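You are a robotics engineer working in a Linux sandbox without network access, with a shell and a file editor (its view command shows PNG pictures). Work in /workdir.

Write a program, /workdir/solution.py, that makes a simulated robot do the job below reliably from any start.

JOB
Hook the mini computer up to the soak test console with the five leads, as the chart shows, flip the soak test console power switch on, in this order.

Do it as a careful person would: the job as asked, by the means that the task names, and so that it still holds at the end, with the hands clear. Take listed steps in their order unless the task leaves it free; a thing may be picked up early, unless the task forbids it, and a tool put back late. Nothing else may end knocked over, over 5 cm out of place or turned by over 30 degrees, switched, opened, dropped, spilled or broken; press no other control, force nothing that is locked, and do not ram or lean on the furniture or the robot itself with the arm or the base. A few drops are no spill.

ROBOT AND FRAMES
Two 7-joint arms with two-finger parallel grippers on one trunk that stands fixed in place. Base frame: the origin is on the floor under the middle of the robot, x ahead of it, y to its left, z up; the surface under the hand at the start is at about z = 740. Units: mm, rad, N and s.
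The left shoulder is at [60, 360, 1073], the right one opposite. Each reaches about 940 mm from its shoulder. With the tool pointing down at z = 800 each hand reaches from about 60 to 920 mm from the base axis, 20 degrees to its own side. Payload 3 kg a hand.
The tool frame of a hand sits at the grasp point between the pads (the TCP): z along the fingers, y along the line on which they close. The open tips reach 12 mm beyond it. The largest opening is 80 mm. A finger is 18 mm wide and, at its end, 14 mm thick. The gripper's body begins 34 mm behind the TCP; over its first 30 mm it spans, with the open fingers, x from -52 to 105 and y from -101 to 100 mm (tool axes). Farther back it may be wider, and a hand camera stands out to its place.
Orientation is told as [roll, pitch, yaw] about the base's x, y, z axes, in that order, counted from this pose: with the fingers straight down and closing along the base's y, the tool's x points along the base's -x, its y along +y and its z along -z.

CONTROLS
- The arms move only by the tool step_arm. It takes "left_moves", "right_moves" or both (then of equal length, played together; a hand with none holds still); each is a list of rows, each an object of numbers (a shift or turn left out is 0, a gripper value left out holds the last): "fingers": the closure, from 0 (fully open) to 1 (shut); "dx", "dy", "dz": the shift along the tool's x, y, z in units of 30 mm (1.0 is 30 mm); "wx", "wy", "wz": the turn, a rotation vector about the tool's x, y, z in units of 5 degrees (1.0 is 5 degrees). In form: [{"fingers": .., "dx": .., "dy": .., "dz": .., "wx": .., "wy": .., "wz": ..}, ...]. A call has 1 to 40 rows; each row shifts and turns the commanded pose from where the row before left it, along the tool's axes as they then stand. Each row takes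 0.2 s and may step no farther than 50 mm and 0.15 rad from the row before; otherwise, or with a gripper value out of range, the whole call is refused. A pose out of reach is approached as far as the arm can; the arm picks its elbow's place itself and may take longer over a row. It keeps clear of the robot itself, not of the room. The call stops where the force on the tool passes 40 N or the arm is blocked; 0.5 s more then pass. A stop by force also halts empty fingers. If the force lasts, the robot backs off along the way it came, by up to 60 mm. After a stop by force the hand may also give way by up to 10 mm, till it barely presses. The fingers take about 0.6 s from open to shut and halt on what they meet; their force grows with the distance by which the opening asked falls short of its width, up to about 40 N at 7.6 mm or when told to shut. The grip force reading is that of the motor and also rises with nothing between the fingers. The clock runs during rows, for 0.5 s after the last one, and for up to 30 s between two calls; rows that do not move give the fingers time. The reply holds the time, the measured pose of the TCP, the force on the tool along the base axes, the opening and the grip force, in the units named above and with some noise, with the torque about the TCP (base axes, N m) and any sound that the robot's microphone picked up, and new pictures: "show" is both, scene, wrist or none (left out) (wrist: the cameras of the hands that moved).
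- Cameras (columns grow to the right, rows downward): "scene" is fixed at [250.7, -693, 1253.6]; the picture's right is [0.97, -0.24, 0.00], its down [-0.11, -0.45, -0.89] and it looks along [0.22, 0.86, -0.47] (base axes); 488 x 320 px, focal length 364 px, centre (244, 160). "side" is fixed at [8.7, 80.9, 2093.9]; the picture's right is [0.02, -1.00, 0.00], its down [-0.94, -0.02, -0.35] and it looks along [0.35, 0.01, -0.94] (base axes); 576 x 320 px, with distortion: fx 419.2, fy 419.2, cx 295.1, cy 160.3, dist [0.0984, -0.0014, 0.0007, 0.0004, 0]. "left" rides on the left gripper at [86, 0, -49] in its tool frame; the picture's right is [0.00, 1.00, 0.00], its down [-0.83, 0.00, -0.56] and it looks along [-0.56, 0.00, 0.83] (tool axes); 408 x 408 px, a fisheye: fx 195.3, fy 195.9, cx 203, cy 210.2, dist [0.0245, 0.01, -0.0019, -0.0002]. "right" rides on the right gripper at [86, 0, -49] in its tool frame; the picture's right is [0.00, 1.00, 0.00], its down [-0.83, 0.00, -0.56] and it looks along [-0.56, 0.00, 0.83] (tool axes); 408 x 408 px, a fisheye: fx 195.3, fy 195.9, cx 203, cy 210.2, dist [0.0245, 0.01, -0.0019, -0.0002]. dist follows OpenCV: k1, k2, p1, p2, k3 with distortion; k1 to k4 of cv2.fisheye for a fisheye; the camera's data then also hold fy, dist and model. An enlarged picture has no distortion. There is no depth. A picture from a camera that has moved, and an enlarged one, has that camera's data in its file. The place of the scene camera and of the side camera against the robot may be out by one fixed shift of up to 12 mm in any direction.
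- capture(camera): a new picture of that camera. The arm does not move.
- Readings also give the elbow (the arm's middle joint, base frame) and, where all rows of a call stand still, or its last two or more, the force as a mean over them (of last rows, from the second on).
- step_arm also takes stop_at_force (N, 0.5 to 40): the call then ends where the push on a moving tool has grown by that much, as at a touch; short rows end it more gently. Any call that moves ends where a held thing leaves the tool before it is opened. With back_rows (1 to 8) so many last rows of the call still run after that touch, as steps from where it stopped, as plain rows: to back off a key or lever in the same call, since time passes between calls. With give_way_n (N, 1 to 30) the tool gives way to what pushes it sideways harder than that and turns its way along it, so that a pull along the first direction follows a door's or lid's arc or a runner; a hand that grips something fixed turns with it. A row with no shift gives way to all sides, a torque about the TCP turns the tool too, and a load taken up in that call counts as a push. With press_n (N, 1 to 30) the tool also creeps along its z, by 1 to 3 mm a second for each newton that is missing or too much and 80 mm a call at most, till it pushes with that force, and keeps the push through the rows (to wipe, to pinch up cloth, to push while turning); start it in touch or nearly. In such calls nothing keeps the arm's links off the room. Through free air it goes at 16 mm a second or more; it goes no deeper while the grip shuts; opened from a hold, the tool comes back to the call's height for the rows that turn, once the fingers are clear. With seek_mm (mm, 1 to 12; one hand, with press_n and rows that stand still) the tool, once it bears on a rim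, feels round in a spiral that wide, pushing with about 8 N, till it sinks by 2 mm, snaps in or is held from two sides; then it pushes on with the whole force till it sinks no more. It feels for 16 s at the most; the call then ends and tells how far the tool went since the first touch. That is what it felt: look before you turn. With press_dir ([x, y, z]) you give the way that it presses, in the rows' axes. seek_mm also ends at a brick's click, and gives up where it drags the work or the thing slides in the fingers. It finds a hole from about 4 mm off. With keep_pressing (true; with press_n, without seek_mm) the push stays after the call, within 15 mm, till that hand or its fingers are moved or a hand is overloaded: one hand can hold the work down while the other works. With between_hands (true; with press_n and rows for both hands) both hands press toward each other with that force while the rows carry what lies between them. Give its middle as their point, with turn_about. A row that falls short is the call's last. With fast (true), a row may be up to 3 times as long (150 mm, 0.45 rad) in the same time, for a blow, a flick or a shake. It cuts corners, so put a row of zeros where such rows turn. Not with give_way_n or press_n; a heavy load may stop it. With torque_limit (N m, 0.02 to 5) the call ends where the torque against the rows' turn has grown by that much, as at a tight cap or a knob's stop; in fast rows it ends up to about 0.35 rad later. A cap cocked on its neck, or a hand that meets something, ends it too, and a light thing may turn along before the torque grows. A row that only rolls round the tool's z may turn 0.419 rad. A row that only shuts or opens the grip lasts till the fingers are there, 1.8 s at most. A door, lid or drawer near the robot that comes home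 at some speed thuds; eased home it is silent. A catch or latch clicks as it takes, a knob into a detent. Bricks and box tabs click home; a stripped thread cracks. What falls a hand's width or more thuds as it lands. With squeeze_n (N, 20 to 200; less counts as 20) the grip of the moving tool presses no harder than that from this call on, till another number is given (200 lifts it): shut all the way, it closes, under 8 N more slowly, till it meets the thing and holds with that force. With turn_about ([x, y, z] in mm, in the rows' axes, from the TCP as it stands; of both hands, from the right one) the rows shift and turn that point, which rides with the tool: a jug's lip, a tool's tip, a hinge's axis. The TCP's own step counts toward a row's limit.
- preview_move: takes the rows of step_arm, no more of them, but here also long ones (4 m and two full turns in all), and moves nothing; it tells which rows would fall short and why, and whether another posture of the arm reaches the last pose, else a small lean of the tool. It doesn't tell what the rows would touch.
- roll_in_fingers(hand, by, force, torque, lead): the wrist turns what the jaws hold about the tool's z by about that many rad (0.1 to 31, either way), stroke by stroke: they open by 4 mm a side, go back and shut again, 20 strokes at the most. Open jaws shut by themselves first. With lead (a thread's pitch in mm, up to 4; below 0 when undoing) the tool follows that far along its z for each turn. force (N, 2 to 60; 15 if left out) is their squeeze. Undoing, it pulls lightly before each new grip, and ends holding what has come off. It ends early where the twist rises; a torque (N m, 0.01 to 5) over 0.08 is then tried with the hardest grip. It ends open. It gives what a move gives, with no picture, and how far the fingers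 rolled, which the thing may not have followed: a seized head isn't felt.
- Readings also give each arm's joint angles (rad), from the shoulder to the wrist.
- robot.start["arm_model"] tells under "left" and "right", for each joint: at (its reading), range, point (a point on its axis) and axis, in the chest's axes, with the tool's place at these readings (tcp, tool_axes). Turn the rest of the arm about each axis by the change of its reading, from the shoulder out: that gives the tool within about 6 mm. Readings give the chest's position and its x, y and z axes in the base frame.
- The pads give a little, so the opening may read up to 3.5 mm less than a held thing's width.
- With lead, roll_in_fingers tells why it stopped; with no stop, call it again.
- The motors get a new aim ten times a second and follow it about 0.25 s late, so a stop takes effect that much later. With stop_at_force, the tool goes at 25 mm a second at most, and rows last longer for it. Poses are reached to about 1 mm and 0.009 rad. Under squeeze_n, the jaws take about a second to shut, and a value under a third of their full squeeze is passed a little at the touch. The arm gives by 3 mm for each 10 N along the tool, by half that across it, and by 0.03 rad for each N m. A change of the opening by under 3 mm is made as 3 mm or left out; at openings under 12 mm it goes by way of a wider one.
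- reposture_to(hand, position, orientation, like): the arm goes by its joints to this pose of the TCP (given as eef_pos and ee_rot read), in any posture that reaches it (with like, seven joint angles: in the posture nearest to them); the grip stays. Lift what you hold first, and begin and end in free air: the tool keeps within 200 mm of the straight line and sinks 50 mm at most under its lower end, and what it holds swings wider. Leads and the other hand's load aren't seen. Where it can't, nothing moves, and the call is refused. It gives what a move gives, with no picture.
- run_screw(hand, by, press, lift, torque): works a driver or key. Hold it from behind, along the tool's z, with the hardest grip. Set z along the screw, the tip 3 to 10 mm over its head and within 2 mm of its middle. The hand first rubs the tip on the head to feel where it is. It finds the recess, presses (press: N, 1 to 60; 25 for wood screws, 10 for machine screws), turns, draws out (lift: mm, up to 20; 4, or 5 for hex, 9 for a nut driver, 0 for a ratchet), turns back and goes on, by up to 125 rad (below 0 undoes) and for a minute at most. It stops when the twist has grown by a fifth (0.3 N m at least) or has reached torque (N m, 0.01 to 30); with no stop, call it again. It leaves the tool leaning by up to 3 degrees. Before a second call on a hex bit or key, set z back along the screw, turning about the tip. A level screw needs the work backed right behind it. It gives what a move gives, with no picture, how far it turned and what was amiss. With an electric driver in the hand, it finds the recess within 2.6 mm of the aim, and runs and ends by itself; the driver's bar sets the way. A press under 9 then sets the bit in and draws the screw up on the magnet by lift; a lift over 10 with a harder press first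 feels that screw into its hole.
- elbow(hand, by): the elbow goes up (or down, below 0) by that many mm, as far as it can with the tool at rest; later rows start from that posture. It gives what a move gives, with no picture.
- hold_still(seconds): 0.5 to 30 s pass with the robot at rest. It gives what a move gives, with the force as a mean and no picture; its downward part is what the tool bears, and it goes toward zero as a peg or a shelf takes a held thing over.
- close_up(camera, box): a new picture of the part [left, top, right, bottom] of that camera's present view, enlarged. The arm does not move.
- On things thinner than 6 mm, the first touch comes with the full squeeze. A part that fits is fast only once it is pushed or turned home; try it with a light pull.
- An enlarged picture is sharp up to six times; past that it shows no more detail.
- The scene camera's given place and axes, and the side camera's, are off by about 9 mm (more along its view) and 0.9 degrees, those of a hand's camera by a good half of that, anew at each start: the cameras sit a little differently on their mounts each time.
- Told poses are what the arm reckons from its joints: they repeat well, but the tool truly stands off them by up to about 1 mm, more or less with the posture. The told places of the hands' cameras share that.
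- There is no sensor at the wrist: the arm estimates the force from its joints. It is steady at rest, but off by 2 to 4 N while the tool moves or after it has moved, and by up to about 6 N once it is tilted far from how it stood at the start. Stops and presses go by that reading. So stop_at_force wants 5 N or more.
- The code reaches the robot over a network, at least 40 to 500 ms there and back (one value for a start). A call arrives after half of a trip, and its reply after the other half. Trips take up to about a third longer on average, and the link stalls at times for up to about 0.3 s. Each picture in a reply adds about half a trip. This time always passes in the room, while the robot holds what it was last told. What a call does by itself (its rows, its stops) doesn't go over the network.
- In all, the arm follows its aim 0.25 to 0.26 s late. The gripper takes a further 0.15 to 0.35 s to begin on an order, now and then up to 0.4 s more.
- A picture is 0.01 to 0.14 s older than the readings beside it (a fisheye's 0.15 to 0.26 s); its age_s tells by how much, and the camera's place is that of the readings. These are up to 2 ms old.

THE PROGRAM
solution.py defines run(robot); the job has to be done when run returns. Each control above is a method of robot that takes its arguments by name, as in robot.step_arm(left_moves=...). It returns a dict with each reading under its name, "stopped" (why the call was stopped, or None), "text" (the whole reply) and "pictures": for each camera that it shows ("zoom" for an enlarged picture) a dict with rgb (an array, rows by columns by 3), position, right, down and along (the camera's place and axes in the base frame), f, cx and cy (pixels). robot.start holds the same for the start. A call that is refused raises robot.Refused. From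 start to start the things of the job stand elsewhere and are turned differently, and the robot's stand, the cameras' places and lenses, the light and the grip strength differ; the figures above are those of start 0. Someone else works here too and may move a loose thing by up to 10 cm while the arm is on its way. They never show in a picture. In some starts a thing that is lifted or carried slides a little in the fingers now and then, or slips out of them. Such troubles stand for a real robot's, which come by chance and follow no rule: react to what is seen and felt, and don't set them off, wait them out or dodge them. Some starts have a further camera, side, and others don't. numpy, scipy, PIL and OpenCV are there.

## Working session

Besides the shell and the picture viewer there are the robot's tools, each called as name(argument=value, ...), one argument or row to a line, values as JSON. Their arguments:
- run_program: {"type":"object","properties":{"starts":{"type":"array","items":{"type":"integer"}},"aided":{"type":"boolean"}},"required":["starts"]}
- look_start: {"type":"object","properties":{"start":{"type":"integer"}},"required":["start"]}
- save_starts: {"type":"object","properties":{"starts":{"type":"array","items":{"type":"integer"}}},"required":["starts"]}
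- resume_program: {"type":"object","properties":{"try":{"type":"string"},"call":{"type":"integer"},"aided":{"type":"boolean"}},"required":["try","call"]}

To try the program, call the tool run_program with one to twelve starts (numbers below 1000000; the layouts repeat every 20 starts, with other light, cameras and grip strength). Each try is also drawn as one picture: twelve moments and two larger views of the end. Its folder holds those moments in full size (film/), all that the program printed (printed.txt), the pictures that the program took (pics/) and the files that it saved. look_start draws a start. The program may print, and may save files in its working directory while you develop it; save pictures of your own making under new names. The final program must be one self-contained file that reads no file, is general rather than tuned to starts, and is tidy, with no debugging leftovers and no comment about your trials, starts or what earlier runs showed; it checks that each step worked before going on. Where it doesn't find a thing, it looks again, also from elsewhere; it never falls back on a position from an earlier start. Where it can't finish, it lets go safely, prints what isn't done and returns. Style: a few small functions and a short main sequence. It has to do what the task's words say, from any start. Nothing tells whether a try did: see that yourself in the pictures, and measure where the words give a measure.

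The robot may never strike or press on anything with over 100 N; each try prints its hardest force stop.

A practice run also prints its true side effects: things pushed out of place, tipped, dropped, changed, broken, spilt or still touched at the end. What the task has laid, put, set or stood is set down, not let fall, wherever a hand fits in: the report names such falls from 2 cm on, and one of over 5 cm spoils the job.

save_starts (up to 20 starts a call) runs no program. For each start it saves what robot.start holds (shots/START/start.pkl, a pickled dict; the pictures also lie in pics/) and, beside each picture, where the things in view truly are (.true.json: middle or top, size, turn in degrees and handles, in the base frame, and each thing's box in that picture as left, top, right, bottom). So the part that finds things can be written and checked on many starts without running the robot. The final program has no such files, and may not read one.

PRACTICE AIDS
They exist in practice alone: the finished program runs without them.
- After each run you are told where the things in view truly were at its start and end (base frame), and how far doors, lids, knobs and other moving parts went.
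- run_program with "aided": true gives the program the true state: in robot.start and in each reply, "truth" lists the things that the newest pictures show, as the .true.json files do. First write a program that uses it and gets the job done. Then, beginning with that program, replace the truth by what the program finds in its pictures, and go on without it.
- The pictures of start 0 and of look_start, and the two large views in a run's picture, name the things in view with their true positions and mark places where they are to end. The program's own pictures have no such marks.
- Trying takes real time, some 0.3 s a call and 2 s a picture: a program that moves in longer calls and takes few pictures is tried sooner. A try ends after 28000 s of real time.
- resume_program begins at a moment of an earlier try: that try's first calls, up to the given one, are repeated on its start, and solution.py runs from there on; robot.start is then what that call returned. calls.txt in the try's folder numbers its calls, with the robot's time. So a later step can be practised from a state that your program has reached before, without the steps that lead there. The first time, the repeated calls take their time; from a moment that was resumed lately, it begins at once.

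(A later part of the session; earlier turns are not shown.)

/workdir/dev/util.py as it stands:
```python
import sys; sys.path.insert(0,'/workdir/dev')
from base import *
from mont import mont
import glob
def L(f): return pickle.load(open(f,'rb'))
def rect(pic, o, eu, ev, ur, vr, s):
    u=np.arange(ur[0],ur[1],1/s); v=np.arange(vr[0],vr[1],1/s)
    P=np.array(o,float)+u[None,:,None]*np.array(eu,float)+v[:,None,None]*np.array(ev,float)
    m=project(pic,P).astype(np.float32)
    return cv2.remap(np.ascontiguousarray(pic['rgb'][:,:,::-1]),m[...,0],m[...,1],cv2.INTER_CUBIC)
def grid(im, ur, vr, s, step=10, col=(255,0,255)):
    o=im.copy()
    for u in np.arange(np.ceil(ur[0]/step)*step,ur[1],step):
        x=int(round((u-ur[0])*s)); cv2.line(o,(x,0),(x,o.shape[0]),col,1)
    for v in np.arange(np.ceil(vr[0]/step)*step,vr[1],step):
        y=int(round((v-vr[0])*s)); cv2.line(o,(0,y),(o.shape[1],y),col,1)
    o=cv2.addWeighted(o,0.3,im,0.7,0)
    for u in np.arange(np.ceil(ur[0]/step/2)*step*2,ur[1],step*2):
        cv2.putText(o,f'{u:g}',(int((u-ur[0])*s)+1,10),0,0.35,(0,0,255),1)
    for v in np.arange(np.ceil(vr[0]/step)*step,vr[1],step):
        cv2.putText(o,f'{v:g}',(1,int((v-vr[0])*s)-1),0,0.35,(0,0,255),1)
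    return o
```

```bash
cd /workdir; cat src/3_see.py; ls runs/014_start8 runs/014_start8/pics | head -60; cat runs/014_start8/log.txt | tail -60
```

```text
# ---------------------------------------------------------------- seeing

class View:
    """A picture, and where points fall in it."""

    def __init__(self, picture, eye):
        self.picture = picture
        told = np.array([picture['right'], picture['down'], picture['along']]).T
        self.position = picture['position'] + told @ eye[:3]
        self.axes = told @ Rotation.from_rotvec(eye[3:]).as_matrix()
        self.rgb = np.asarray(picture['rgb'], np.float32)
        self.shade = np.log(cv2.GaussianBlur(self.rgb.mean(2), (0, 0), 0.8) + 8)

    def pixels(self, points):
        lens = self.picture
        x, y, z = np.moveaxis((points - self.position) @ self.axes, -1, 0)
        scale = 1 / np.maximum(z, 1)
        if lens.get('model') == 'fisheye':
            radius = np.hypot(x, y) + 1e-9
            angle = np.arctan2(radius, z)
            scale = angle * np.polyval([*lens['dist'][::-1], 1], angle ** 2) / radius
        return np.stack([lens['f'] * x * scale + lens['cx'], lens.get('fy', lens['f']) * y * scale + lens['cy']], -1)

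    def sample(self, image, points):
        """Values of an image of this view at a table of points; NaN outside it."""
        pixels = self.pixels(points).astype(np.float32)
        return cv2.remap(image, pixels, None, cv2.INTER_LINEAR, borderValue=(np.nan,) * 3)

    def contrast(self, points, image=None, most=0.5):
        """How much darker the first half of the points is than the second, pair by pair, for each row."""
        inner, outer = np.split(self.sample(self.shade if image is None else image, points), 2, axis=1)
        return np.nan_to_num(np.tanh((outer - inner) / most)).mean(1)

    def unhidden(self, points):
        """Whether points lie within the lens's circle and clear of the camera's own fingers."""
        rays = (points - self.position) @ self.axes
        return (rays[..., 1] < 0.27 * rays[..., 2]) & (rays[..., 2] > 0.47 * np.linalg.norm(rays, axis=-1))


def search(score, start, spans, counts, rounds=4):
    """The best of a grid round the start, made finer round by round; and its score."""
    best, spans, counts = np.array(start, float), np.array(spans, float), np.array(counts)
    for _ in range(rounds):
        grid = best + lattice(*[np.linspace(-s, s, n) for s, n in zip(spans, counts)])
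        scores = score(grid)
        best = grid[np.argmax(scores)]
        spans, counts = 2.4 * spans / np.maximum(counts - 1, 1), np.minimum(counts, 7)
    return best, scores.max()


def plan_of(view, height, low, high, scale=1.0):
    """The level plane at a height as seen in a view, rows along x: its colours (NaN where unseen) and points."""
    xs, ys = (np.arange(a, b, 1 / scale) for a, b in zip(low, high))
    points = lattice(xs, ys, [height]).reshape(len(xs), len(ys), 3)
    rgb = view.sample(view.rgb, points)
    rgb[~view.unhidden(points)] = np.nan
    return rgb, points


def find_patch(evidence, points, length, width, rim, headings):
    """Pose and score of the rectangle that best holds the evidence inside and lacks it in a rim round it."""
    pitch = points[1, 0, 0] - points[0, 0, 0]
    reach = np.ceil((np.hypot(length, width) / 2 + 1.5 * rim) / pitch)
    x, y = np.mgrid[-reach:reach + 1, -reach:reach + 1] * pitch
    found = []
    for heading in headings:
        cos, sin = np.cos(heading), np.sin(heading)
        beyond = np.maximum(abs(cos * x + sin * y) - length / 2, abs(cos * y - sin * x) - width / 2)
        inside, around = beyond < 0, (beyond >= 0) & (beyond < rim)
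        scores = cv2.filter2D(np.nan_to_num(evidence).astype(np.float32), -1,
                              inside / inside.sum() - around / around.sum(), borderType=cv2.BORDER_CONSTANT)
        best = np.unravel_index(np.argmax(scores), scores.shape)
        found.append((np.r_[points[best], heading], scores[best]))
    return max(found, key=lambda item: item[1])


def outline(length, width, offsets, disc=False):
    """Points just inside a rectangle's or disc's edge, followed by their partners just outside."""
    if disc:
        angles = np.arange(16) * np.pi / 8
        normals = np.c_[np.cos(angles), np.sin(angles)]
        edge = normals * length / 2
    else:
        share = 0.8 * np.linspace(-1, 1, 6)
        edge = np.vstack([lattice([-1, 1], share), lattice(share, [-1, 1])])
        normals = edge * (abs(edge) == 1)
        edge = edge * [length / 2, width / 2]
    return np.vstack([edge + side * offset * normals for side in (-1, 1) for offset in offsets])


def pairs(*parts):
    """Several such sets of partners as one."""
    return np.vstack([np.split(part, 2)[side] for side in (0, 1) for part in parts])


def spot_computer(view):
    """Rough pose of the computer's first socket, from its black top with the yellow sticker."""
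    low, high = np.array(CASES['computer'], float)
    rgb, points = plan_of(view, SOCKET_HEIGHT + high[2], (350, -100), (950, 700), 0.5)
    blue = rgb[..., 2] / np.nanpercentile(rgb[..., 2], 70)
    dark = np.clip(2 - 4 * blue, 0, 1) + (rgb[..., 2] < 0.75 * rgb[..., 1])
    top, _ = find_patch(np.minimum(dark, 1), points, *(high - low)[:2], 12, np.radians(np.arange(-30, 31, 3)))
    edge = np.insert(outline(*(high - low)[:2], (3, 6, 10)), 2, 0, axis=1)
    top, score = search(lambda tops: view.contrast(place(tops, edge)), top, (24, 24, 0, 0.1), (13, 13, 1, 9), 3)
    return shifted(top, *-(low + high)[:2] / 2, -high[2]), score


def spot_console(view):
    """Rough pose of the console's first socket, from the red rocker in its dark frame."""
    rgb, points = plan_of(view, SOCKET_HEIGHT + SWITCH[2], (400, -400), (800, 150))
    red = np.clip(3 * (rgb[..., 0] - rgb[..., 1:].max(2)) / (rgb[..., 0] + 30), 0, 1)
    rocker, score = find_patch(red, points, 24, 15, 5, [0])
    return shifted(rocker, *-SWITCH), score


def pad_edges(opening, offsets):
    """Partner points inside and outside the dark finger pads' edges, in the tool frame."""
    near, far = opening / 2, opening / 2 + 10
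    edges = [(lattice([9], [far], np.linspace(-4, 9, 8)), [0, 1, 0]),
             (lattice([9], np.linspace(near + 1, far - 2, 6), [10.7]), [0, 0, 1.3]),
             (lattice([-8.2], np.linspace(near + 1, far - 3, 4), [-5.2]), [-2, 0, 0])]
    return np.vstack([(edge + side * offset * np.array(normal)) * [1, finger, 1] for side in (-1, 1)
                      for offset in offsets for edge, normal in edges for finger in (-1, 1)])


def fit_eye(view, stance, opening):
    """How far the camera sits off its told place, from where it sees the pads; and the score."""
    def score(shifts, offsets):
        pads = stance[:3] + pad_edges(opening, offsets) @ tool_axes(stance).T
        return view.contrast(pads - (shifts @ view.axes.T)[:, None], most=1.0)

    rough, _ = search(lambda shifts: score(shifts, (0.7, 1.5)), (0, 0, 0), (14, 16, 16), (21, 25, 17), 2)
    return search(lambda shifts: score(shifts, (0.2, 0.4)), rough, (1.5, 1.5, 3), (11, 11, 13))


def socket_edges(sockets, offsets):
    """Partner points inside and outside sockets, from the panel's first socket."""
    return pairs(*[np.insert(outline(s.width, s.height, offsets, s.round) - [s.along, 0], 0, 0, axis=1)
                   for s in sockets])


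def fit_panel(view, pose, sockets, reach):
    """Pose of a panel's first socket, from the sockets seen within reach (mm) of where they were; and the score."""
    middle = [0, np.mean([s.along for s in sockets]), 0]

    def score(poses, offsets):
        return view.contrast(place(poses, socket_edges(sockets, offsets) + middle))

    count = int(reach) // 2 * 2 + 1
    rough, _ = search(lambda poses: score(poses, (1.8,)), shifted(pose, *np.negative(middle)),
                      (reach / 2, reach, 0, reach / 400), (count // 2 + 1, count, 1, 9), 2)
    best, quality = search(lambda poses: score(poses, (0.4, 0.9)), rough, (3.5, 1, 3, 0.012), (15, 5, 13, 5))
    return shifted(best, *middle), quality


runs/014_start8:
001_left_pads.pkl
002_right_pads.pkl
003_right_panel.pkl
004_left_panel.pkl
005_left_survey.pkl
006_left_hover_red.pkl
007_left_held_red.pkl
008_left_in_red.pkl
009_right_survey.pkl
calls.txt
film
film.png
log.txt
pics
printed.txt
solution.py
state.dat

runs/014_start8/pics:
000_left.json
000_left.png
000_right.json
000_right.png
000_scene.json
000_scene.png
000_side.json
000_side.png
004_zoom.json
004_zoom.png
012_zoom.json
012_zoom.png
018_zoom.json
018_zoom.png
027_zoom.json
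027_zoom.png
032_zoom.json
032_zoom.png
040_zoom.json
040_zoom.png
055_zoom.json
055_zoom.png
073_zoom.json
073_zoom.png
082_zoom.json
082_zoom.png
    l step 64.7 [448.3 371.3 790.6] [ 0.01 -0.17  0.  ] F [-2.   2.1  0.4] w 10.5 q [-1.74 -0.72  2.03  2.65  1.66  0.55 -1.16]  
    l step 65.9 [449.5 370.6 790.5] [ 0.01 -0.17  0.  ] F [-2.8  2.7  0.8] w 10.5 q [-1.74 -0.72  2.03  2.65  1.66  0.56 -1.16]  
    l step 67.1 [450.4 370.8 790.5] [ 0.01 -0.17  0.  ] F [-5.   1.   1.4] w 10.5 q [-1.74 -0.72  2.03  2.64  1.66  0.56 -1.16]  
    l step 68.3 [451.4 370.5 790.6] [ 0.01 -0.17  0.  ] F [-6.5  1.3  1.2] w 10.5 q [-1.74 -0.72  2.03  2.64  1.65  0.56 -1.15]  
    l step 69.5 [452.3 370.6 790.6] [ 0.01 -0.17  0.  ] F [-9.7 -0.1  2.1] w 10.5 q [-1.74 -0.73  2.03  2.64  1.65  0.56 -1.15]  
    l step 70.8 [452.8 370.6 790.6] [ 0.01 -0.17  0.  ] F [-11.7  -0.2   2.3] w 10.5 q [-1.75 -0.73  2.03  2.63  1.65  0.56 -1.15]  
    l step 72.0 [453.6 370.7 790.6] [ 0.01 -0.17 -0.  ] F [-14.3  -1.6   2.9] w 10.5 q [-1.75 -0.73  2.03  2.63  1.64  0.56 -1.15]  
    l step 73.2 [455.2 370.7 790.7] [ 0.01 -0.17 -0.  ] F [-14.5  -0.7   2.6] w 10.5 q [-1.75 -0.73  2.03  2.63  1.64  0.56 -1.15]  
    l step 74.4 [457.  370.8 790.6] [ 0.01 -0.17 -0.  ] F [-14.   -0.6   2.7] w 10.5 q [-1.75 -0.73  2.03  2.62  1.64  0.57 -1.14]  ['heard: snap']
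  result ['heard: snap'] [ 2.78 -0.14 -0.2 ]
    l hold 75.5 [457.  370.8 790.6] [ 0.01 -0.17 -0.  ] F [-13.9  -0.6   2.8] w 10.5 q [-1.75 -0.73  2.03  2.62  1.64  0.57 -1.14]  
  pic 8 in_red
    l step 76.6 [457.  370.8 790.6] [ 0.01 -0.17  0.  ] F [-8.7  0.3  1.9] w 10.5 q [-1.75 -0.73  2.03  2.62  1.64  0.56 -1.14]  
    l step 78.2 [457.  370.8 790.6] [ 0.01 -0.17 -0.  ] F [-1.7  1.3  1.4] w 15.4 q [-1.75 -0.73  2.03  2.62  1.64  0.56 -1.15]  
    l repo 79.2 [458.  371.3 821. ] [-0.   -0.17  0.  ] F [-1.4 -0.4  0. ] w 15.4 q [-1.65 -0.67  1.89  2.67  1.51  0.57 -1.07]  
    l repo 80.4 [447.5 371.  850.5] [-0.   -0.17  0.  ] F [0.2 1.  0.3] w 15.4 q [-1.48 -0.6   1.71  2.73  1.38  0.56 -0.98]  
PLUG red console
  swing [ 400.   560.  1080.     0.4    0. ] attempt 0 dist 1.38 slack 0.55
    l repo 82.7 [ 399.1  560.  1080.5] [0.  0.  0.4] F [-0.7  0.3  1.1] w 15.4 q [-1.55 -0.78  0.88  2.49  0.6   1.28 -0.65]  
  swing [ 415.87   -4.49 1021.88    0.     -0.25] attempt 0 dist 1.31 slack 0.9
    r repo 85.4 [ 416.6   -5.9 1022.2] [ 0.    0.25 -0.  ] F [-0.2  2.4 -0.4] w 80.0 q [0.46 0.02 0.27 2.14 0.17 1.17 0.65]  
    r hold 86.5 [ 416.5   -5.1 1021.9] [-0.    0.25 -0.  ] F [-0.2  0.7 -1.3] w 80.0 q [0.46 0.03 0.27 2.14 0.17 1.17 0.65]  
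  pic 9 survey
  clearance -2.26
    r step 89.1 [ 415.9   -4.3 1022. ] [-0.    0.25 -0.  ] F [-1.2 -1.  -0.7] w 24.1 q [0.46 0.03 0.27 2.14 0.17 1.17 0.65]  
  swing [382.3  -38.56 812.8   -1.41   0.17] attempt 25 dist 2.59 slack 0.42
    r repo 90.6 [ 397.   129.5 1132.9] [0.3  0.11 0.  ] F [ 0.1 -1.2  0.5] w 24.1 q [0.55 0.01 0.35 1.95 0.31 1.03 0.77]  
Traceback (most recent call last):
  File "solution.py", line 142, in call
    self.reply = control(**arguments)
                 ~~~~~~~^^^^^^^^^^^^^
Refused: it found no way there; nothing moved

The above exception was the direct cause of the following exception:

Traceback (most recent call last):
  File "solution.py", line 541, in run
    main(robot)
    ~~~~^^^^^^^
  File "solution.py", line 552, in main
    plug_in(colour, name)
    ~~~~~~~^^^^^^^^^^^^^^
  File "solution.py", line 517, in plug_in
    arm.swing(obstacles(), hover_of(arm, g), shifted(g, up=18), g, shifted(g, up=18), hover_of(arm, g), shifted(ready, -5, up=25), ready, home, shifted(home, up=30))
    ~~~~~~~~~^^^^^^^^^^^^^^^^^^^^^^^^^^^^^^^^^^^^^^^^^^^^^^^^^^^^^^^^^^^^^^^^^^^^^^^^^^^^^^^^^^^^^^^^^^^^^^^^^^^^^^^^^^^^^^^^^^^^^^^^^^^^^^^^^^^^^^^^^^^^^^^^^^^^^^^^
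  File "solution.py", line 249, in swing
    self.reposture(tcp[0], tool[0], joints)
    ~~~~~~~~~~~~~~^^^^^^^^^^^^^^^^^^^^^^^^^
  File "solution.py", line 196, in reposture
    stopped = self.call(self.robot.reposture_to, hand=self.side, position=position.tolist(), like=joints.tolist(),
  File "solution.py", line 144, in call
    raise Trouble(f'the {self.side} arm refused a move: {refusal}') from refusal
<run_path>.Trouble: the right arm refused a move: it found no way there; nothing moved
```

```bash
cd /workdir; cut -c1-220 runs/014_start8/log.txt | head -75; tail -8 runs/014_start8/calls.txt | cut -c1-400; cat dev/mont.py; cat dev/t_cal.py
```

```text
  swing [462.4  542.96 832.     0.    -0.35] attempt 0 dist 1.11 slack 0.68
    l repo 2.0 [462.2 543.7 832.1] [0.   0.35 0.01] F [ 0.4  0.2 -0.7] w 80.0 q [-0.27  0.29 -0.11  2.36 -0.13  0.83 -0.28]  
    l step 3.5 [462.  542.7 831.8] [-0.    0.35 -0.  ] F [ 0.7  1.2 -0.9] w 36.4 q [-0.27  0.29 -0.11  2.36 -0.13  0.83 -0.28]  
    l hold 4.6 [462.  542.7 831.8] [-0.    0.35 -0.  ] F [ 0.7  1.2 -0.9] w 36.4 q [-0.27  0.29 -0.11  2.36 -0.13  0.83 -0.28]  
  pic 1 pads
    l step 7.0 [462.  542.7 831.8] [-0.    0.35 -0.  ] F [ 0.7  1.2 -0.7] w 80.0 q [-0.27  0.29 -0.11  2.36 -0.13  0.83 -0.28]  
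  swing [ 400.   560.  1080.     0.4    0. ] attempt 0 dist 0.87 slack 0.51
    l repo 9.1 [ 400.2  559.8 1079.7] [ 0.  -0.   0.4] F [ 1.9  1.8 -0.3] w 80.0 q [-0.39 -0.48 -0.13  2.53 -0.07  1.09 -0.07]  
  swing [ 493.   -303.    832.      0.     -0.35] attempt 0 dist 0.71 slack 0.68
    r repo 10.7 [ 492.9 -303.4  831.8] [ 0.    0.35 -0.  ] F [1.1 0.  0.6] w 80.0 q [ 0.15  0.28 -0.04  2.36  0.07  0.85  0.06]  
    r step 11.9 [ 493.1 -303.2  832. ] [ 0.    0.35 -0.  ] F [ 0.6 -0.1  0. ] w 35.9 q [ 0.15  0.28 -0.04  2.36  0.07  0.85  0.07]  
    r hold 13.0 [ 493.  -303.2  832. ] [ 0.    0.35 -0.  ] F [ 0.6 -0.2 -0.2] w 35.9 q [ 0.15  0.28 -0.04  2.36  0.07  0.85  0.07]  
  pic 2 pads
    r step 14.7 [ 493.  -303.2  832. ] [ 0.    0.35 -0.  ] F [ 0.5 -0.2  0. ] w 80.0 q [ 0.15  0.28 -0.04  2.36  0.07  0.85  0.07]  
  swing [ 400.  -560.  1080.    -0.4    0. ] attempt 0 dist 0.98 slack 0.51
    r repo 16.9 [ 399.7 -560.3 1080.3] [ 0.   0.  -0.4] F [ 0.6  0.6 -1.6] w 80.0 q [-0.24 -0.5  -0.27  2.53 -0.14  1.1  -0.01]  
  swing [443.     2.   912.     0.     0.05] attempt 0 dist 1.52 slack 0.71
    r repo 19.0 [442.6   2.3 912. ] [-0.01 -0.06  0.  ] F [ 0.4 -1.1 -0.2] w 80.0 q [ 0.44  0.17  0.32  2.32 -0.17  0.62  0.89]  
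    r hold 20.1 [442.7   2.  912. ] [-0.   -0.05  0.  ] F [ 0.5 -1.  -0.6] w 80.0 q [ 0.44  0.17  0.32  2.33 -0.16  0.62  0.89]  
  pic 3 panel
PANEL console [488.29  93.77 781.88  -0.02] 0.6817147
  swing [ 400.  -560.  1080.    -0.4    0. ] attempt 0 dist 1.5 slack 0.51
    r repo 23.3 [ 400.8 -559.3 1080. ] [ 0.  -0.  -0.4] F [-1.8 -1.2 -0.3] w 80.0 q [-0.1  -0.52 -0.4   2.52 -0.21  1.11  0.05]  
  swing [412.4  277.96 912.     0.     0.05] attempt 0 dist 2.13 slack 0.27
    l repo 24.8 [ 432.7  450.1 1091.1] [-0.07 -0.08  0.24] F [-0.3  1.5  1.2] w 80.0 q [-0.55 -0.59  0.26  2.59  0.25  1.07 -0.2 ]  
    l repo 26.1 [ 442.1  356.9 1065.2] [-0.07 -0.12  0.11] F [-0.3 -0.3  0.7] w 80.0 q [-0.63 -0.68  0.58  2.65  0.51  1.03 -0.29]  
    l repo 27.6 [ 435.4  295.7 1001.3] [-0.05 -0.1   0.03] F [-1.   1.4  1. ] w 80.0 q [-0.78 -0.78  0.96  2.72  0.81  0.99 -0.41]  
    l repo 29.1 [412.8 278.3 911.8] [ 0.   -0.06 -0.  ] F [-0.4  0.3  0.4] w 80.0 q [-0.97 -0.95  1.37  2.77  1.18  1.02 -0.57]  
    l hold 30.2 [412.7 278.2 912.1] [-0.   -0.06 -0.  ] F [-0.4  0.4  0.5] w 80.0 q [-0.97 -0.95  1.37  2.77  1.18  1.02 -0.57]  
  pic 4 panel
PANEL computer [473.72 371.02 781.28   0.  ] 0.6946873
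  swing [ 400.   560.  1080.     0.4    0. ] attempt 0 dist 1.04 slack 0.55
    l repo 32.6 [ 400.1  560.2 1080.1] [ 0.  -0.   0.4] F [0.4 0.5 0.1] w 80.0 q [-1.5  -0.74  0.84  2.5   0.56  1.24 -0.61]  
PLUG red computer
  swing [ 404.19  270.69 1021.28    0.     -0.25] attempt 0 dist 0.68 slack 0.53
    l repo 34.4 [ 404.3  270.6 1021.1] [0.   0.25 0.  ] F [0.3 2.  2.2] w 80.0 q [-1.   -0.89  1.09  2.51  0.71  1.5  -0.4 ]  
    l hold 35.5 [ 404.3  270.6 1021.1] [0.   0.25 0.  ] F [0.3 2.  2.2] w 80.0 q [-1.   -0.89  1.09  2.51  0.71  1.5  -0.4 ]  
  pic 5 survey
  clearance 17.51
    l step 37.1 [ 404.3  270.6 1021.1] [0.   0.25 0.  ] F [0.5 2.  2.3] w 23.7 q [-1.   -0.89  1.09  2.51  0.71  1.5  -0.4 ]  
  swing [406.5  409.38 812.8    1.62   0.17] attempt 9 dist 1.77 slack 0.29
    l repo 38.5 [369.3 321.  917.5] [-0.15  0.31  0.37] F [0.  1.1 1.9] w 23.7 q [-1.16 -0.78  1.22  2.75  0.97  1.32 -0.34]  
    l repo 39.7 [300.9 376.8 841.8] [-0.19  0.35  0.83] F [1.2 0.8 1.9] w 23.7 q [-1.37 -0.78  1.39  2.98  1.31  1.21 -0.33]  
    l repo 41.2 [353.5 405.1 827.4] [0.05 0.1  1.25] F [-1.7  0.8  0.3] w 23.7 q [-1.46 -0.85  1.62  2.86  1.34  0.97  0.18]  
    l repo 42.8 [406.3 409.7 812.7] [ 0.   -0.17  1.63] F [-1.9  1.   0.7] w 23.7 q [-1.55 -0.89  1.84  2.74  1.35  0.71  0.71]  
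    l hold 43.9 [406.1 409.7 812.7] [ 0.   -0.17  1.62] F [-1.9  0.7  0.6] w 23.7 q [-1.55 -0.89  1.84  2.74  1.35  0.71  0.7 ]  
  pic 6 hover_red
    l repo 45.2 [350.6 401.3 772.8] [-0.   -0.17  1.62] F [ 0.5  2.3 -0.6] w 23.7 q [-1.55 -0.84  2.03  2.83  1.61  0.6   0.59]  
    l step 47.0 [350.7 401.6 754.6] [ 0.   -0.17  1.62] F [ 0.6  2.  -0.7] w 23.7 q [-1.61 -0.89  2.11  2.8   1.69  0.61  0.55]  
    l step 48.3 [350.7 401.5 754.7] [ 0.   -0.17  1.62] F [0.1 1.9 0.1] w 10.5 q [-1.61 -0.89  2.11  2.8   1.68  0.61  0.55]  
  width 10.5
    l repo 49.2 [351.3 401.2 772.4] [ 0.   -0.17  1.62] F [-0.2  1.1  0. ] w 10.5 q [-1.55 -0.84  2.03  2.83  1.6   0.6   0.59]  
    l repo 50.4 [407.  408.9 813.2] [ 0.   -0.17  1.62] F [-1.8  0.6 -0.5] w 10.5 q [-1.56 -0.84  1.85  2.75  1.32  0.67  0.72]  
    l repo 51.8 [410.9 399.6 813.4] [ 0.   -0.17  1.22] F [-0.3  1.6 -0.9] w 10.5 q [-1.55 -0.77  1.88  2.76  1.39  0.56  0.29]  
    l repo 53.3 [414.6 390.  814.3] [ 0.   -0.17  0.82] F [-1.7  1.9 -0.7] w 10.5 q [-1.55 -0.71  1.89  2.77  1.48  0.51 -0.18]  
    l repo 54.8 [419.5 380.5 815. ] [ 0.   -0.17  0.41] F [-2.7  0.8  0. ] w 10.5 q [-1.56 -0.67  1.89  2.76  1.55  0.5  -0.66]  
    l repo 56.2 [423.1 371.2 815.8] [-0.   -0.17  0.01] F [-2.3  0.  -1.4] w 10.5 q [-1.57 -0.63  1.87  2.75  1.59  0.53 -1.12]  
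    l repo 57.2 [428.4 371.1 790.9] [ 0.01 -0.17  0.  ] F [-1.3  0.5  0.7] w 10.5 q [-1.7  -0.69  2.01  2.7   1.7   0.53 -1.2 ]  
    l hold 58.4 [428.5 371.1 791.1] [ 0.01 -0.17  0.  ] F [-1.5  0.4  0.5] w 10.5 q [-1.7  -0.69  2.01  2.7   1.7   0.53 -1.2 ]  
  pic 7 held_red
    l step 59.8 [441.5 370.7 790.9] [ 0.01 -0.17  0.  ] F [-2.   1.4  0.4] w 10.5 q [-1.72 -0.71  2.02  2.67  1.67  0.55 -1.17]  
    l step 61.0 [443.9 370.6 790.6] [ 0.01 -0.17  0.  ] F [-2.2  1.1  0.5] w 10.5 q [-1.73 -0.71  2.02  2.66  1.67  0.55 -1.17]  
    l step 62.2 [444.9 371.1 790.6] [ 0.01 -0.17  0.  ] F [-2.1  1.2  0.3] w 10.5 q [-1.73 -0.71  2.02  2.66  1.67  0.55 -1.17]  
    l step 63.4 [446.4 371.  790.7] [ 0.01 -0.17  0.  ] F [-1.8  1.6 -0.3] w 10.5 q [-1.73 -0.72  2.02  2.65  1.67  0.55 -1.17]  
    l step 64.7 [448.3 371.3 790.6] [ 0.01 -0.17  0.  ] F [-2.   2.1  0.4] w 10.5 q [-1.74 -0.72  2.03  2.65  1.66  0.55 -1.16]  
    l step 65.9 [449.5 370.6 790.5] [ 0.01 -0.17  0.  ] F [-2.8  2.7  0.8] w 10.5 q [-1.74 -0.72  2.03  2.65  1.66  0.56 -1.16]  
    l step 67.1 [450.4 370.8 790.5] [ 0.01 -0.17  0.  ] F [-5.   1.   1.4] w 10.5 q [-1.74 -0.72  2.03  2.64  1.66  0.56 -1.16]  
    l step 68.3 [451.4 370.5 790.6] [ 0.01 -0.17  0.  ] F [-6.5  1.3  1.2] w 10.5 q [-1.74 -0.72  2.03  2.64  1.65  0.56 -1.15]  
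    l step 69.5 [452.3 370.6 790.6] [ 0.01 -0.17  0.  ] F [-9.7 -0.1  2.1] w 10.5 q [-1.74 -0.73  2.03  2.64  1.65  0.56 -1.15]  
    l step 70.8 [452.8 370.6 790.6] [ 0.01 -0.17  0.  ] F [-11.7  -0.2   2.3] w 10.5 q [-1.75 -0.73  2.03  2.63  1.65  0.56 -1.15]  
    l step 72.0 [453.6 370.7 790.6] [ 0.01 -0.17 -0.  ] F [-14.3  -1.6   2.9] w 10.5 q [-1.75 -0.73  2.03  2.63  1.64  0.56 -1.15]  
    l step 73.2 [455.2 370.7 790.7] [ 0.01 -0.17 -0.  ] F [-14.5  -0.7   2.6] w 10.5 q [-1.75 -0.73  2.03  2.63  1.64  0.56 -1.15]  
    l step 74.4 [457.  370.8 790.6] [ 0.01 -0.17 -0.  ] F [-14.   -0.6   2.7] w 10.5 q [-1.75 -0.73  2.03  2.62  1.64  0.57 -1.14]  ['heard: snap']
  result ['heard: snap'] [ 2.78 -0.14 -0.2 ]
    l hold 75.5 [457.  370.8 790.6] [ 0.01 -0.17 -0.  ] F [-13.9  -0.6   2.8] w 10.5 q [-1.75 -0.73  2.03  2.62  1.64  0.57 -1.14]  
63 79.2 s reposture_to
64 80.4 s reposture_to
65 82.7 s reposture_to
66 85.4 s reposture_to
67 86.5 s hold_still
68 86.6 s close_up
69 89.1 s step_arm
70 90.6 s reposture_to
import sys, cv2, numpy as np, pickle
def load(f):
    if f.endswith('.pkl'):
        return pickle.load(open(f,'rb'))['rgb'][:,:,::-1].copy()
    return cv2.imread(f)
def mont(ims, cols, out, scale=1.0, labels=None):
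    ims=[cv2.resize(i,None,fx=scale,fy=scale,interpolation=cv2.INTER_CUBIC if scale>1 else cv2.INTER_AREA) for i in ims]
    H=max(i.shape[0] for i in ims); W=max(i.shape[1] for i in ims)
    rows=(len(ims)+cols-1)//cols
    o=np.zeros((rows*H,cols*W,3),np.uint8)
    for k,i in enumerate(ims):
        y,x=k//cols*H,k%cols*W
        o[y:y+i.shape[0],x:x+i.shape[1]]=i
        if labels: cv2.putText(o,str(labels[k]),(x+3,y+13),0,0.45,(255,0,255),1)
    cv2.imwrite(out,o)
if __name__=='__main__':
    fs=sys.argv[4:]
    mont([load(f) for f in fs],int(sys.argv[2]),sys.argv[1],float(sys.argv[3]),[f.split('/')[-1][:-4] for f in fs])
import sys; sys.path.insert(0,'/workdir'); sys.path.insert(0,'/workdir/dev')
from solution import *
from mont import mont
import glob,time
np.set_printoptions(precision=2,suppress=True,linewidth=200)
def L(f): return pickle.load(open(f,'rb'))
def draw(v,P,k=2):
    im=cv2.resize(v.rgb[...,::-1].astype(np.uint8),None,fx=k,fy=k,interpolation=cv2.INTER_CUBIC)
    for p in v.pixels(P):
        cv2.circle(im,tuple(np.int32(np.round((p+0.5)*k-0.5))),1,(0,0,255),-1)
    return im
if __name__=='__main__':
  ims=[]
  for d in sorted(glob.glob('runs/013_*')):
    poses=L(d+'/poses.dat')
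    for side,name in (('left','computer'),('right','console')):
        p=L(glob.glob(d+f'/*{side}_pads.pkl')[0]); v=View(p,np.zeros(6))
        st=np.r_[p['pos'],p['rot'][2],-p['rot'][1]]
        print(d[-7:],side,p['width'],p['rot'][0],[ (t,round(fit_eye(v,st,float(p['width']),t)[1],2)) for t in (8.5,9,9.5,10,10.5)],end=' ')
        e,sc=fit_eye(v,st,float(p['width'])); eye=np.r_[e,0,0,0]; print(e)
        ims.append(draw(View(p,eye),st[:3]+pad_edges(float(p['width']),(0,))@tool_axes(st).T)[200:620])
        for f in sorted(glob.glob(d+f'/*{side}_panel.pkl')):
            t=time.time(); q=L(f); r=fit_panel(View(q,eye),poses[name],list(SOCKETS[name].values()),45)
            print('      ',r[0][:3],round(np.degrees(r[0][3]),2),round(r[1],2),round(time.time()-t,1))
  mont(ims[:4],2,'v/a.png',1)
```

View /workdir/runs/014_start8/film.png

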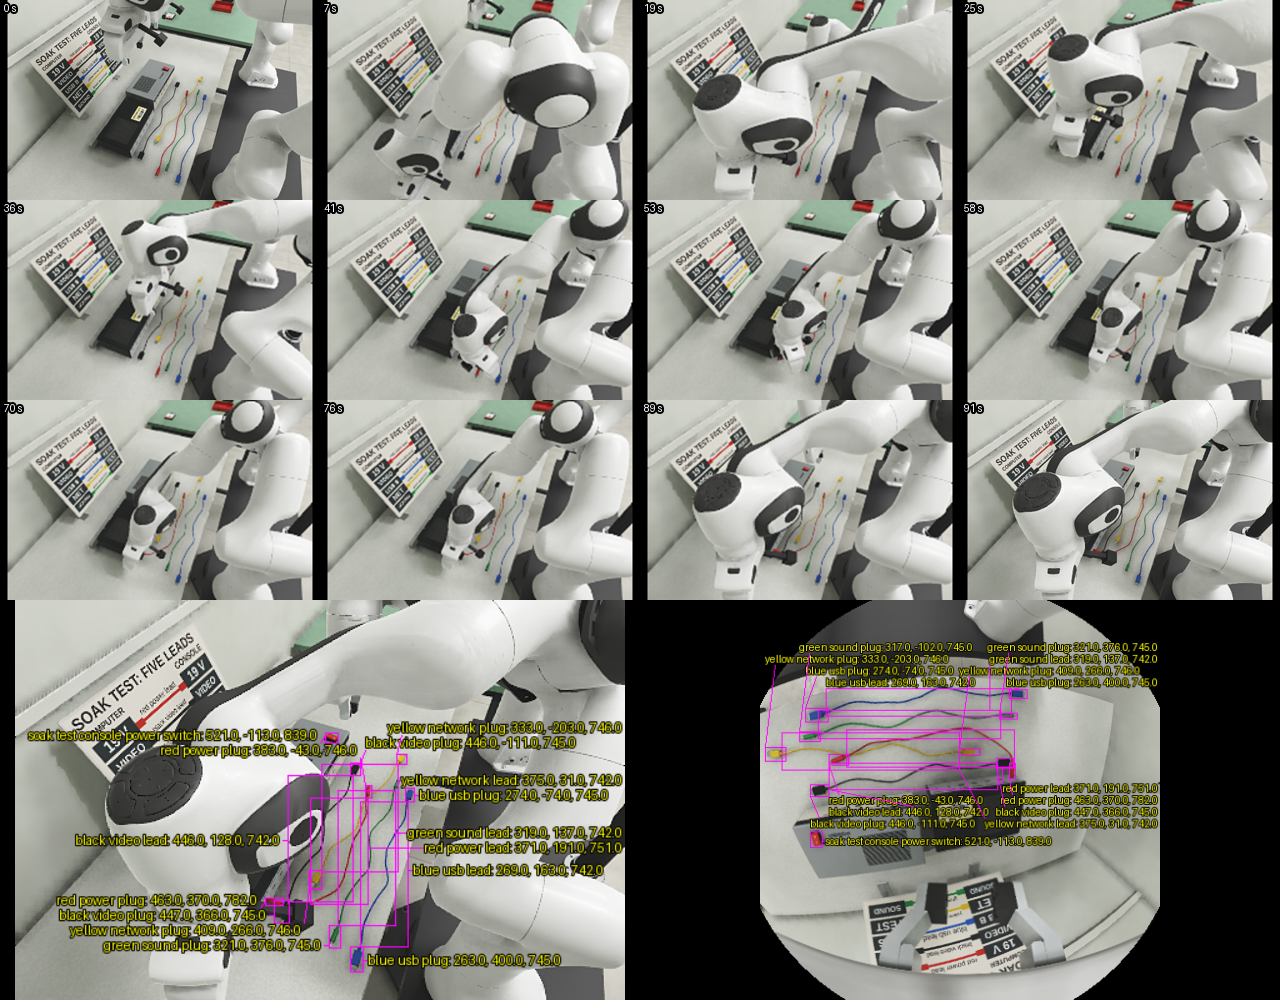

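```bash
cd /workdir; cat dev/stats.py; python dev/stats.py 2>&1 | cut -c1-200 | head -50
```

```text
from util import *
import json
ims=[]
OUT={}
for s in range(20):
    T={}
    for c in ['side','scene','left','right']:
        for t in json.load(open(f'shots/{s}/pics/000_{c}.true.json'))['things']: T[(t['name'],tuple(t['centre']))]=t
    sw=[t for t in T.values() if 'switch' in t['name']][0]
    p=L(f'shots/{s}/start.pkl')['pictures']['left']
    im=rect(p,[0,0,814],[1,0,0],[0,1,0],(350,850),(-100,600),1)
    g=cv2.cvtColor(im,cv2.COLOR_BGR2GRAY)
    m=(g<0.55*np.percentile(g,70)).astype(np.uint8)
    m=cv2.morphologyEx(cv2.morphologyEx(m,cv2.MORPH_OPEN,np.ones((15,15))),cv2.MORPH_CLOSE,np.ones((3,3)))
    best=(-1e9,)
    for a in np.arange(-12,12.1,1):
        k=np.zeros((300,220),np.float32)
        cv2.fillPoly(k,[np.int32(cv2.boxPoints(((110,150),(180,264),a)))],-1); cv2.fillPoly(k,[np.int32(cv2.boxPoints(((110,150),(160,244),a)))],1)
        r=cv2.filter2D(m.astype(np.float32)-0.3,-1,k); _,v,_,loc=cv2.minMaxLoc(r)
        if v>best[0]: best=(v,loc,a)
    pc=np.array([best[1][0]+350,best[1][1]-100]); a=np.radians(best[2])
    ax=np.array(sw['axis'][:2]); n=np.array([ax[1],-ax[0]]); c=np.array(sw['centre'][:2])
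    o=f'{s:2d} sw {c} pc-sw {pc-c} {best[2]:4.0f} |'
    for col in ['black','yellow','red','green','blue']:
        pl=sorted([t['centre'] for t in T.values() if t['name'].startswith(col) and 'plug' in t['name']],key=lambda c:-c[1])
        l,r=np.array(pl[0][:2]),np.array(pl[-1][:2])
        n2=np.array([np.cos(a),np.sin(a)]); u2=np.array([-n2[1],n2[0]])
        o+=f' {col[:3]} {(pc-l)@n2-80:4.0f}{(l-pc)@u2-122:5.0f},{(c-r)@n-28:4.0f}{(c-r)@ax-57:5.0f} |'
    print(o)
 0 sw [ 522. -110.] pc-sw [ 48. 342.]   -1 | bla   84   19,  77  -62 | yel   28  -72,  61   29 | red  143 -115, 102   68 | gre  165   42, 185  -81 | blu  201    4, 230  -46 |
 1 sw [ 566. -127.] pc-sw [ 46. 391.]    7 | bla   26   31,  69 -113 | yel   85  -40,  92  -36 | red  101 -107, 202   19 | gre  127   49, 182 -122 | blu  164   84, 221 -157 |
 2 sw [ 520. -177.] pc-sw [ 49. 380.]    0 | bla   58  -37,  31  -52 | yel   85 -127,  54   35 | red  121  -34, 118  -56 | gre  192   59, 187 -152 | blu  193  -77, 214  -18 |
 3 sw [606.  -8.] pc-sw [ 55. 403.]    3 | bla   43  -50,  35  -46 | yel   61 -136, 145   24 | red  124 -165,  47   63 | gre  156  -90, 103   -4 | blu  201 -112, 205   27 |
 4 sw [662. -68.] pc-sw [ 55. 390.]   -2 | bla   45    5,  21 -107 | yel   89  -27,  86  -65 | red   72  -92,  53   -8 | gre  178    9, 175 -102 | blu  225 -113, 181   14 |
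 5 sw [ 620. -162.] pc-sw [ 24. 396.]   -1 | bla   28    5, 146 -110 | yel   45 -138,  46   23 | red   78  -58, 114  -38 | gre  154  -35, 183  -55 | blu  197  -36, 226  -56 |
 6 sw [ 600. -183.] pc-sw [ 75. 375.]    0 | bla   42    9,  39  -84 | yel   98 -101, 142   14 | red  152 -129,  61   42 | gre  179  -91, 174   20 | blu  242  -84, 207   12 |
 7 sw [504. -59.] pc-sw [ 50. 346.]   -1 | bla   36   -6,  60  -47 | yel   11 -106, -10   43 | red   81   -3, 108  -50 | gre   54   89,  92 -145 | blu  193  -42, 217   -6 |
 8 sw [ 521. -113.] pc-sw [ 31. 385.]    0 | bla   25  -28,  47  -58 | yel   63 -130, 158   37 | red  121   12, 120 -100 | gre  151  -18, 176  -64 | blu  209    6, 220  -91 |
 9 sw [ 602. -126.] pc-sw [ 55. 399.]    4 | bla   32  -12,  38  -78 | yel   95 -147,  66   65 | red  214  -91, 205   26 | gre  136 -105, 171   32 | blu   80   43, 109 -125 |
10 sw [ 505. -116.] pc-sw [ 63. 404.]   -5 | bla   60   -9,  45 -104 | yel   95 -166, 104   49 | red  144  -71,  84  -55 | gre  100  -14, 167 -111 | blu  213 -166, 168   45 |
11 sw [606. -68.] pc-sw [ 50. 411.]    7 | bla   26  -26,  50  -72 | yel   67  -94,  74   -4 | red   57   28, 116 -124 | gre  221 -100, 184   25 | blu  179  -10, 168  -83 |
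12 sw [527. -70.] pc-sw [ 38. 419.]    2 | bla   63  -67, 176  -63 | yel   91 -159,  68   42 | red  128 -129, 238    0 | gre  198 -135, 149   12 | blu  148  -17, 193 -117 |
13 sw [ 520. -231.] pc-sw [ 40. 405.]    4 | bla   76    4,  24 -114 | yel   91 -116,  95   22 | red  118  -97,  48   -9 | gre  168  -93, 220   -1 | blu  216   -6, 169 -104 |
14 sw [627. -67.] pc-sw [ 27. 417.]    5 | bla   49   -8,  58  -99 | yel  133 -138, 149   40 | red   94   16, 133 -118 | gre  123   36, 213 -138 | blu  195 -135, 209   40 |
15 sw [ 632. -125.] pc-sw [ 28. 412.]    1 | bla   81  -27,  77  -89 | yel   88 -115, 185  -15 | red  130  -46, 144  -72 | gre  119   60,  42 -186 | blu  188  -42, 249  -70 |
16 sw [ 519. -155.] pc-sw [ 59. 380.]   -1 | bla   40  -74,  41  -12 | yel   92 -163,  89   77 | red  140  -86, 118   -3 | gre  131   -8, 164  -81 | blu  230  -83, 176  -10 |
17 sw [ 525. -167.] pc-sw [ 34. 388.]   -3 | bla   45  -94, 130  -20 | yel   72 -164, 165   48 | red  146 -145,  62   14 | gre  101   72, 163 -183 | blu  199 -125, 241    4 |
18 sw [ 573. -120.] pc-sw [ 56. 390.]   -1 | bla   55   -1,  61  -99 | yel   85  -94,  89   -9 | red  198 -110, 126  -12 | gre  120   55, 188 -172 | blu  205  -77, 227  -41 |
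19 sw [ 613. -153.] pc-sw [ 56. 389.]   -4 | bla   44   -5,  68  -90 | yel   99  -96,  61   -3 | red  130 -203,  70   94 | gre  179 -147, 168   51 | blu  235  -69, 207  -32 |
```

```bash
cd /workdir; python dev/mont.py v/a.png 3 1.2 runs/014_start8/00[4-9]*.pkl
```

```text
(no output)
```

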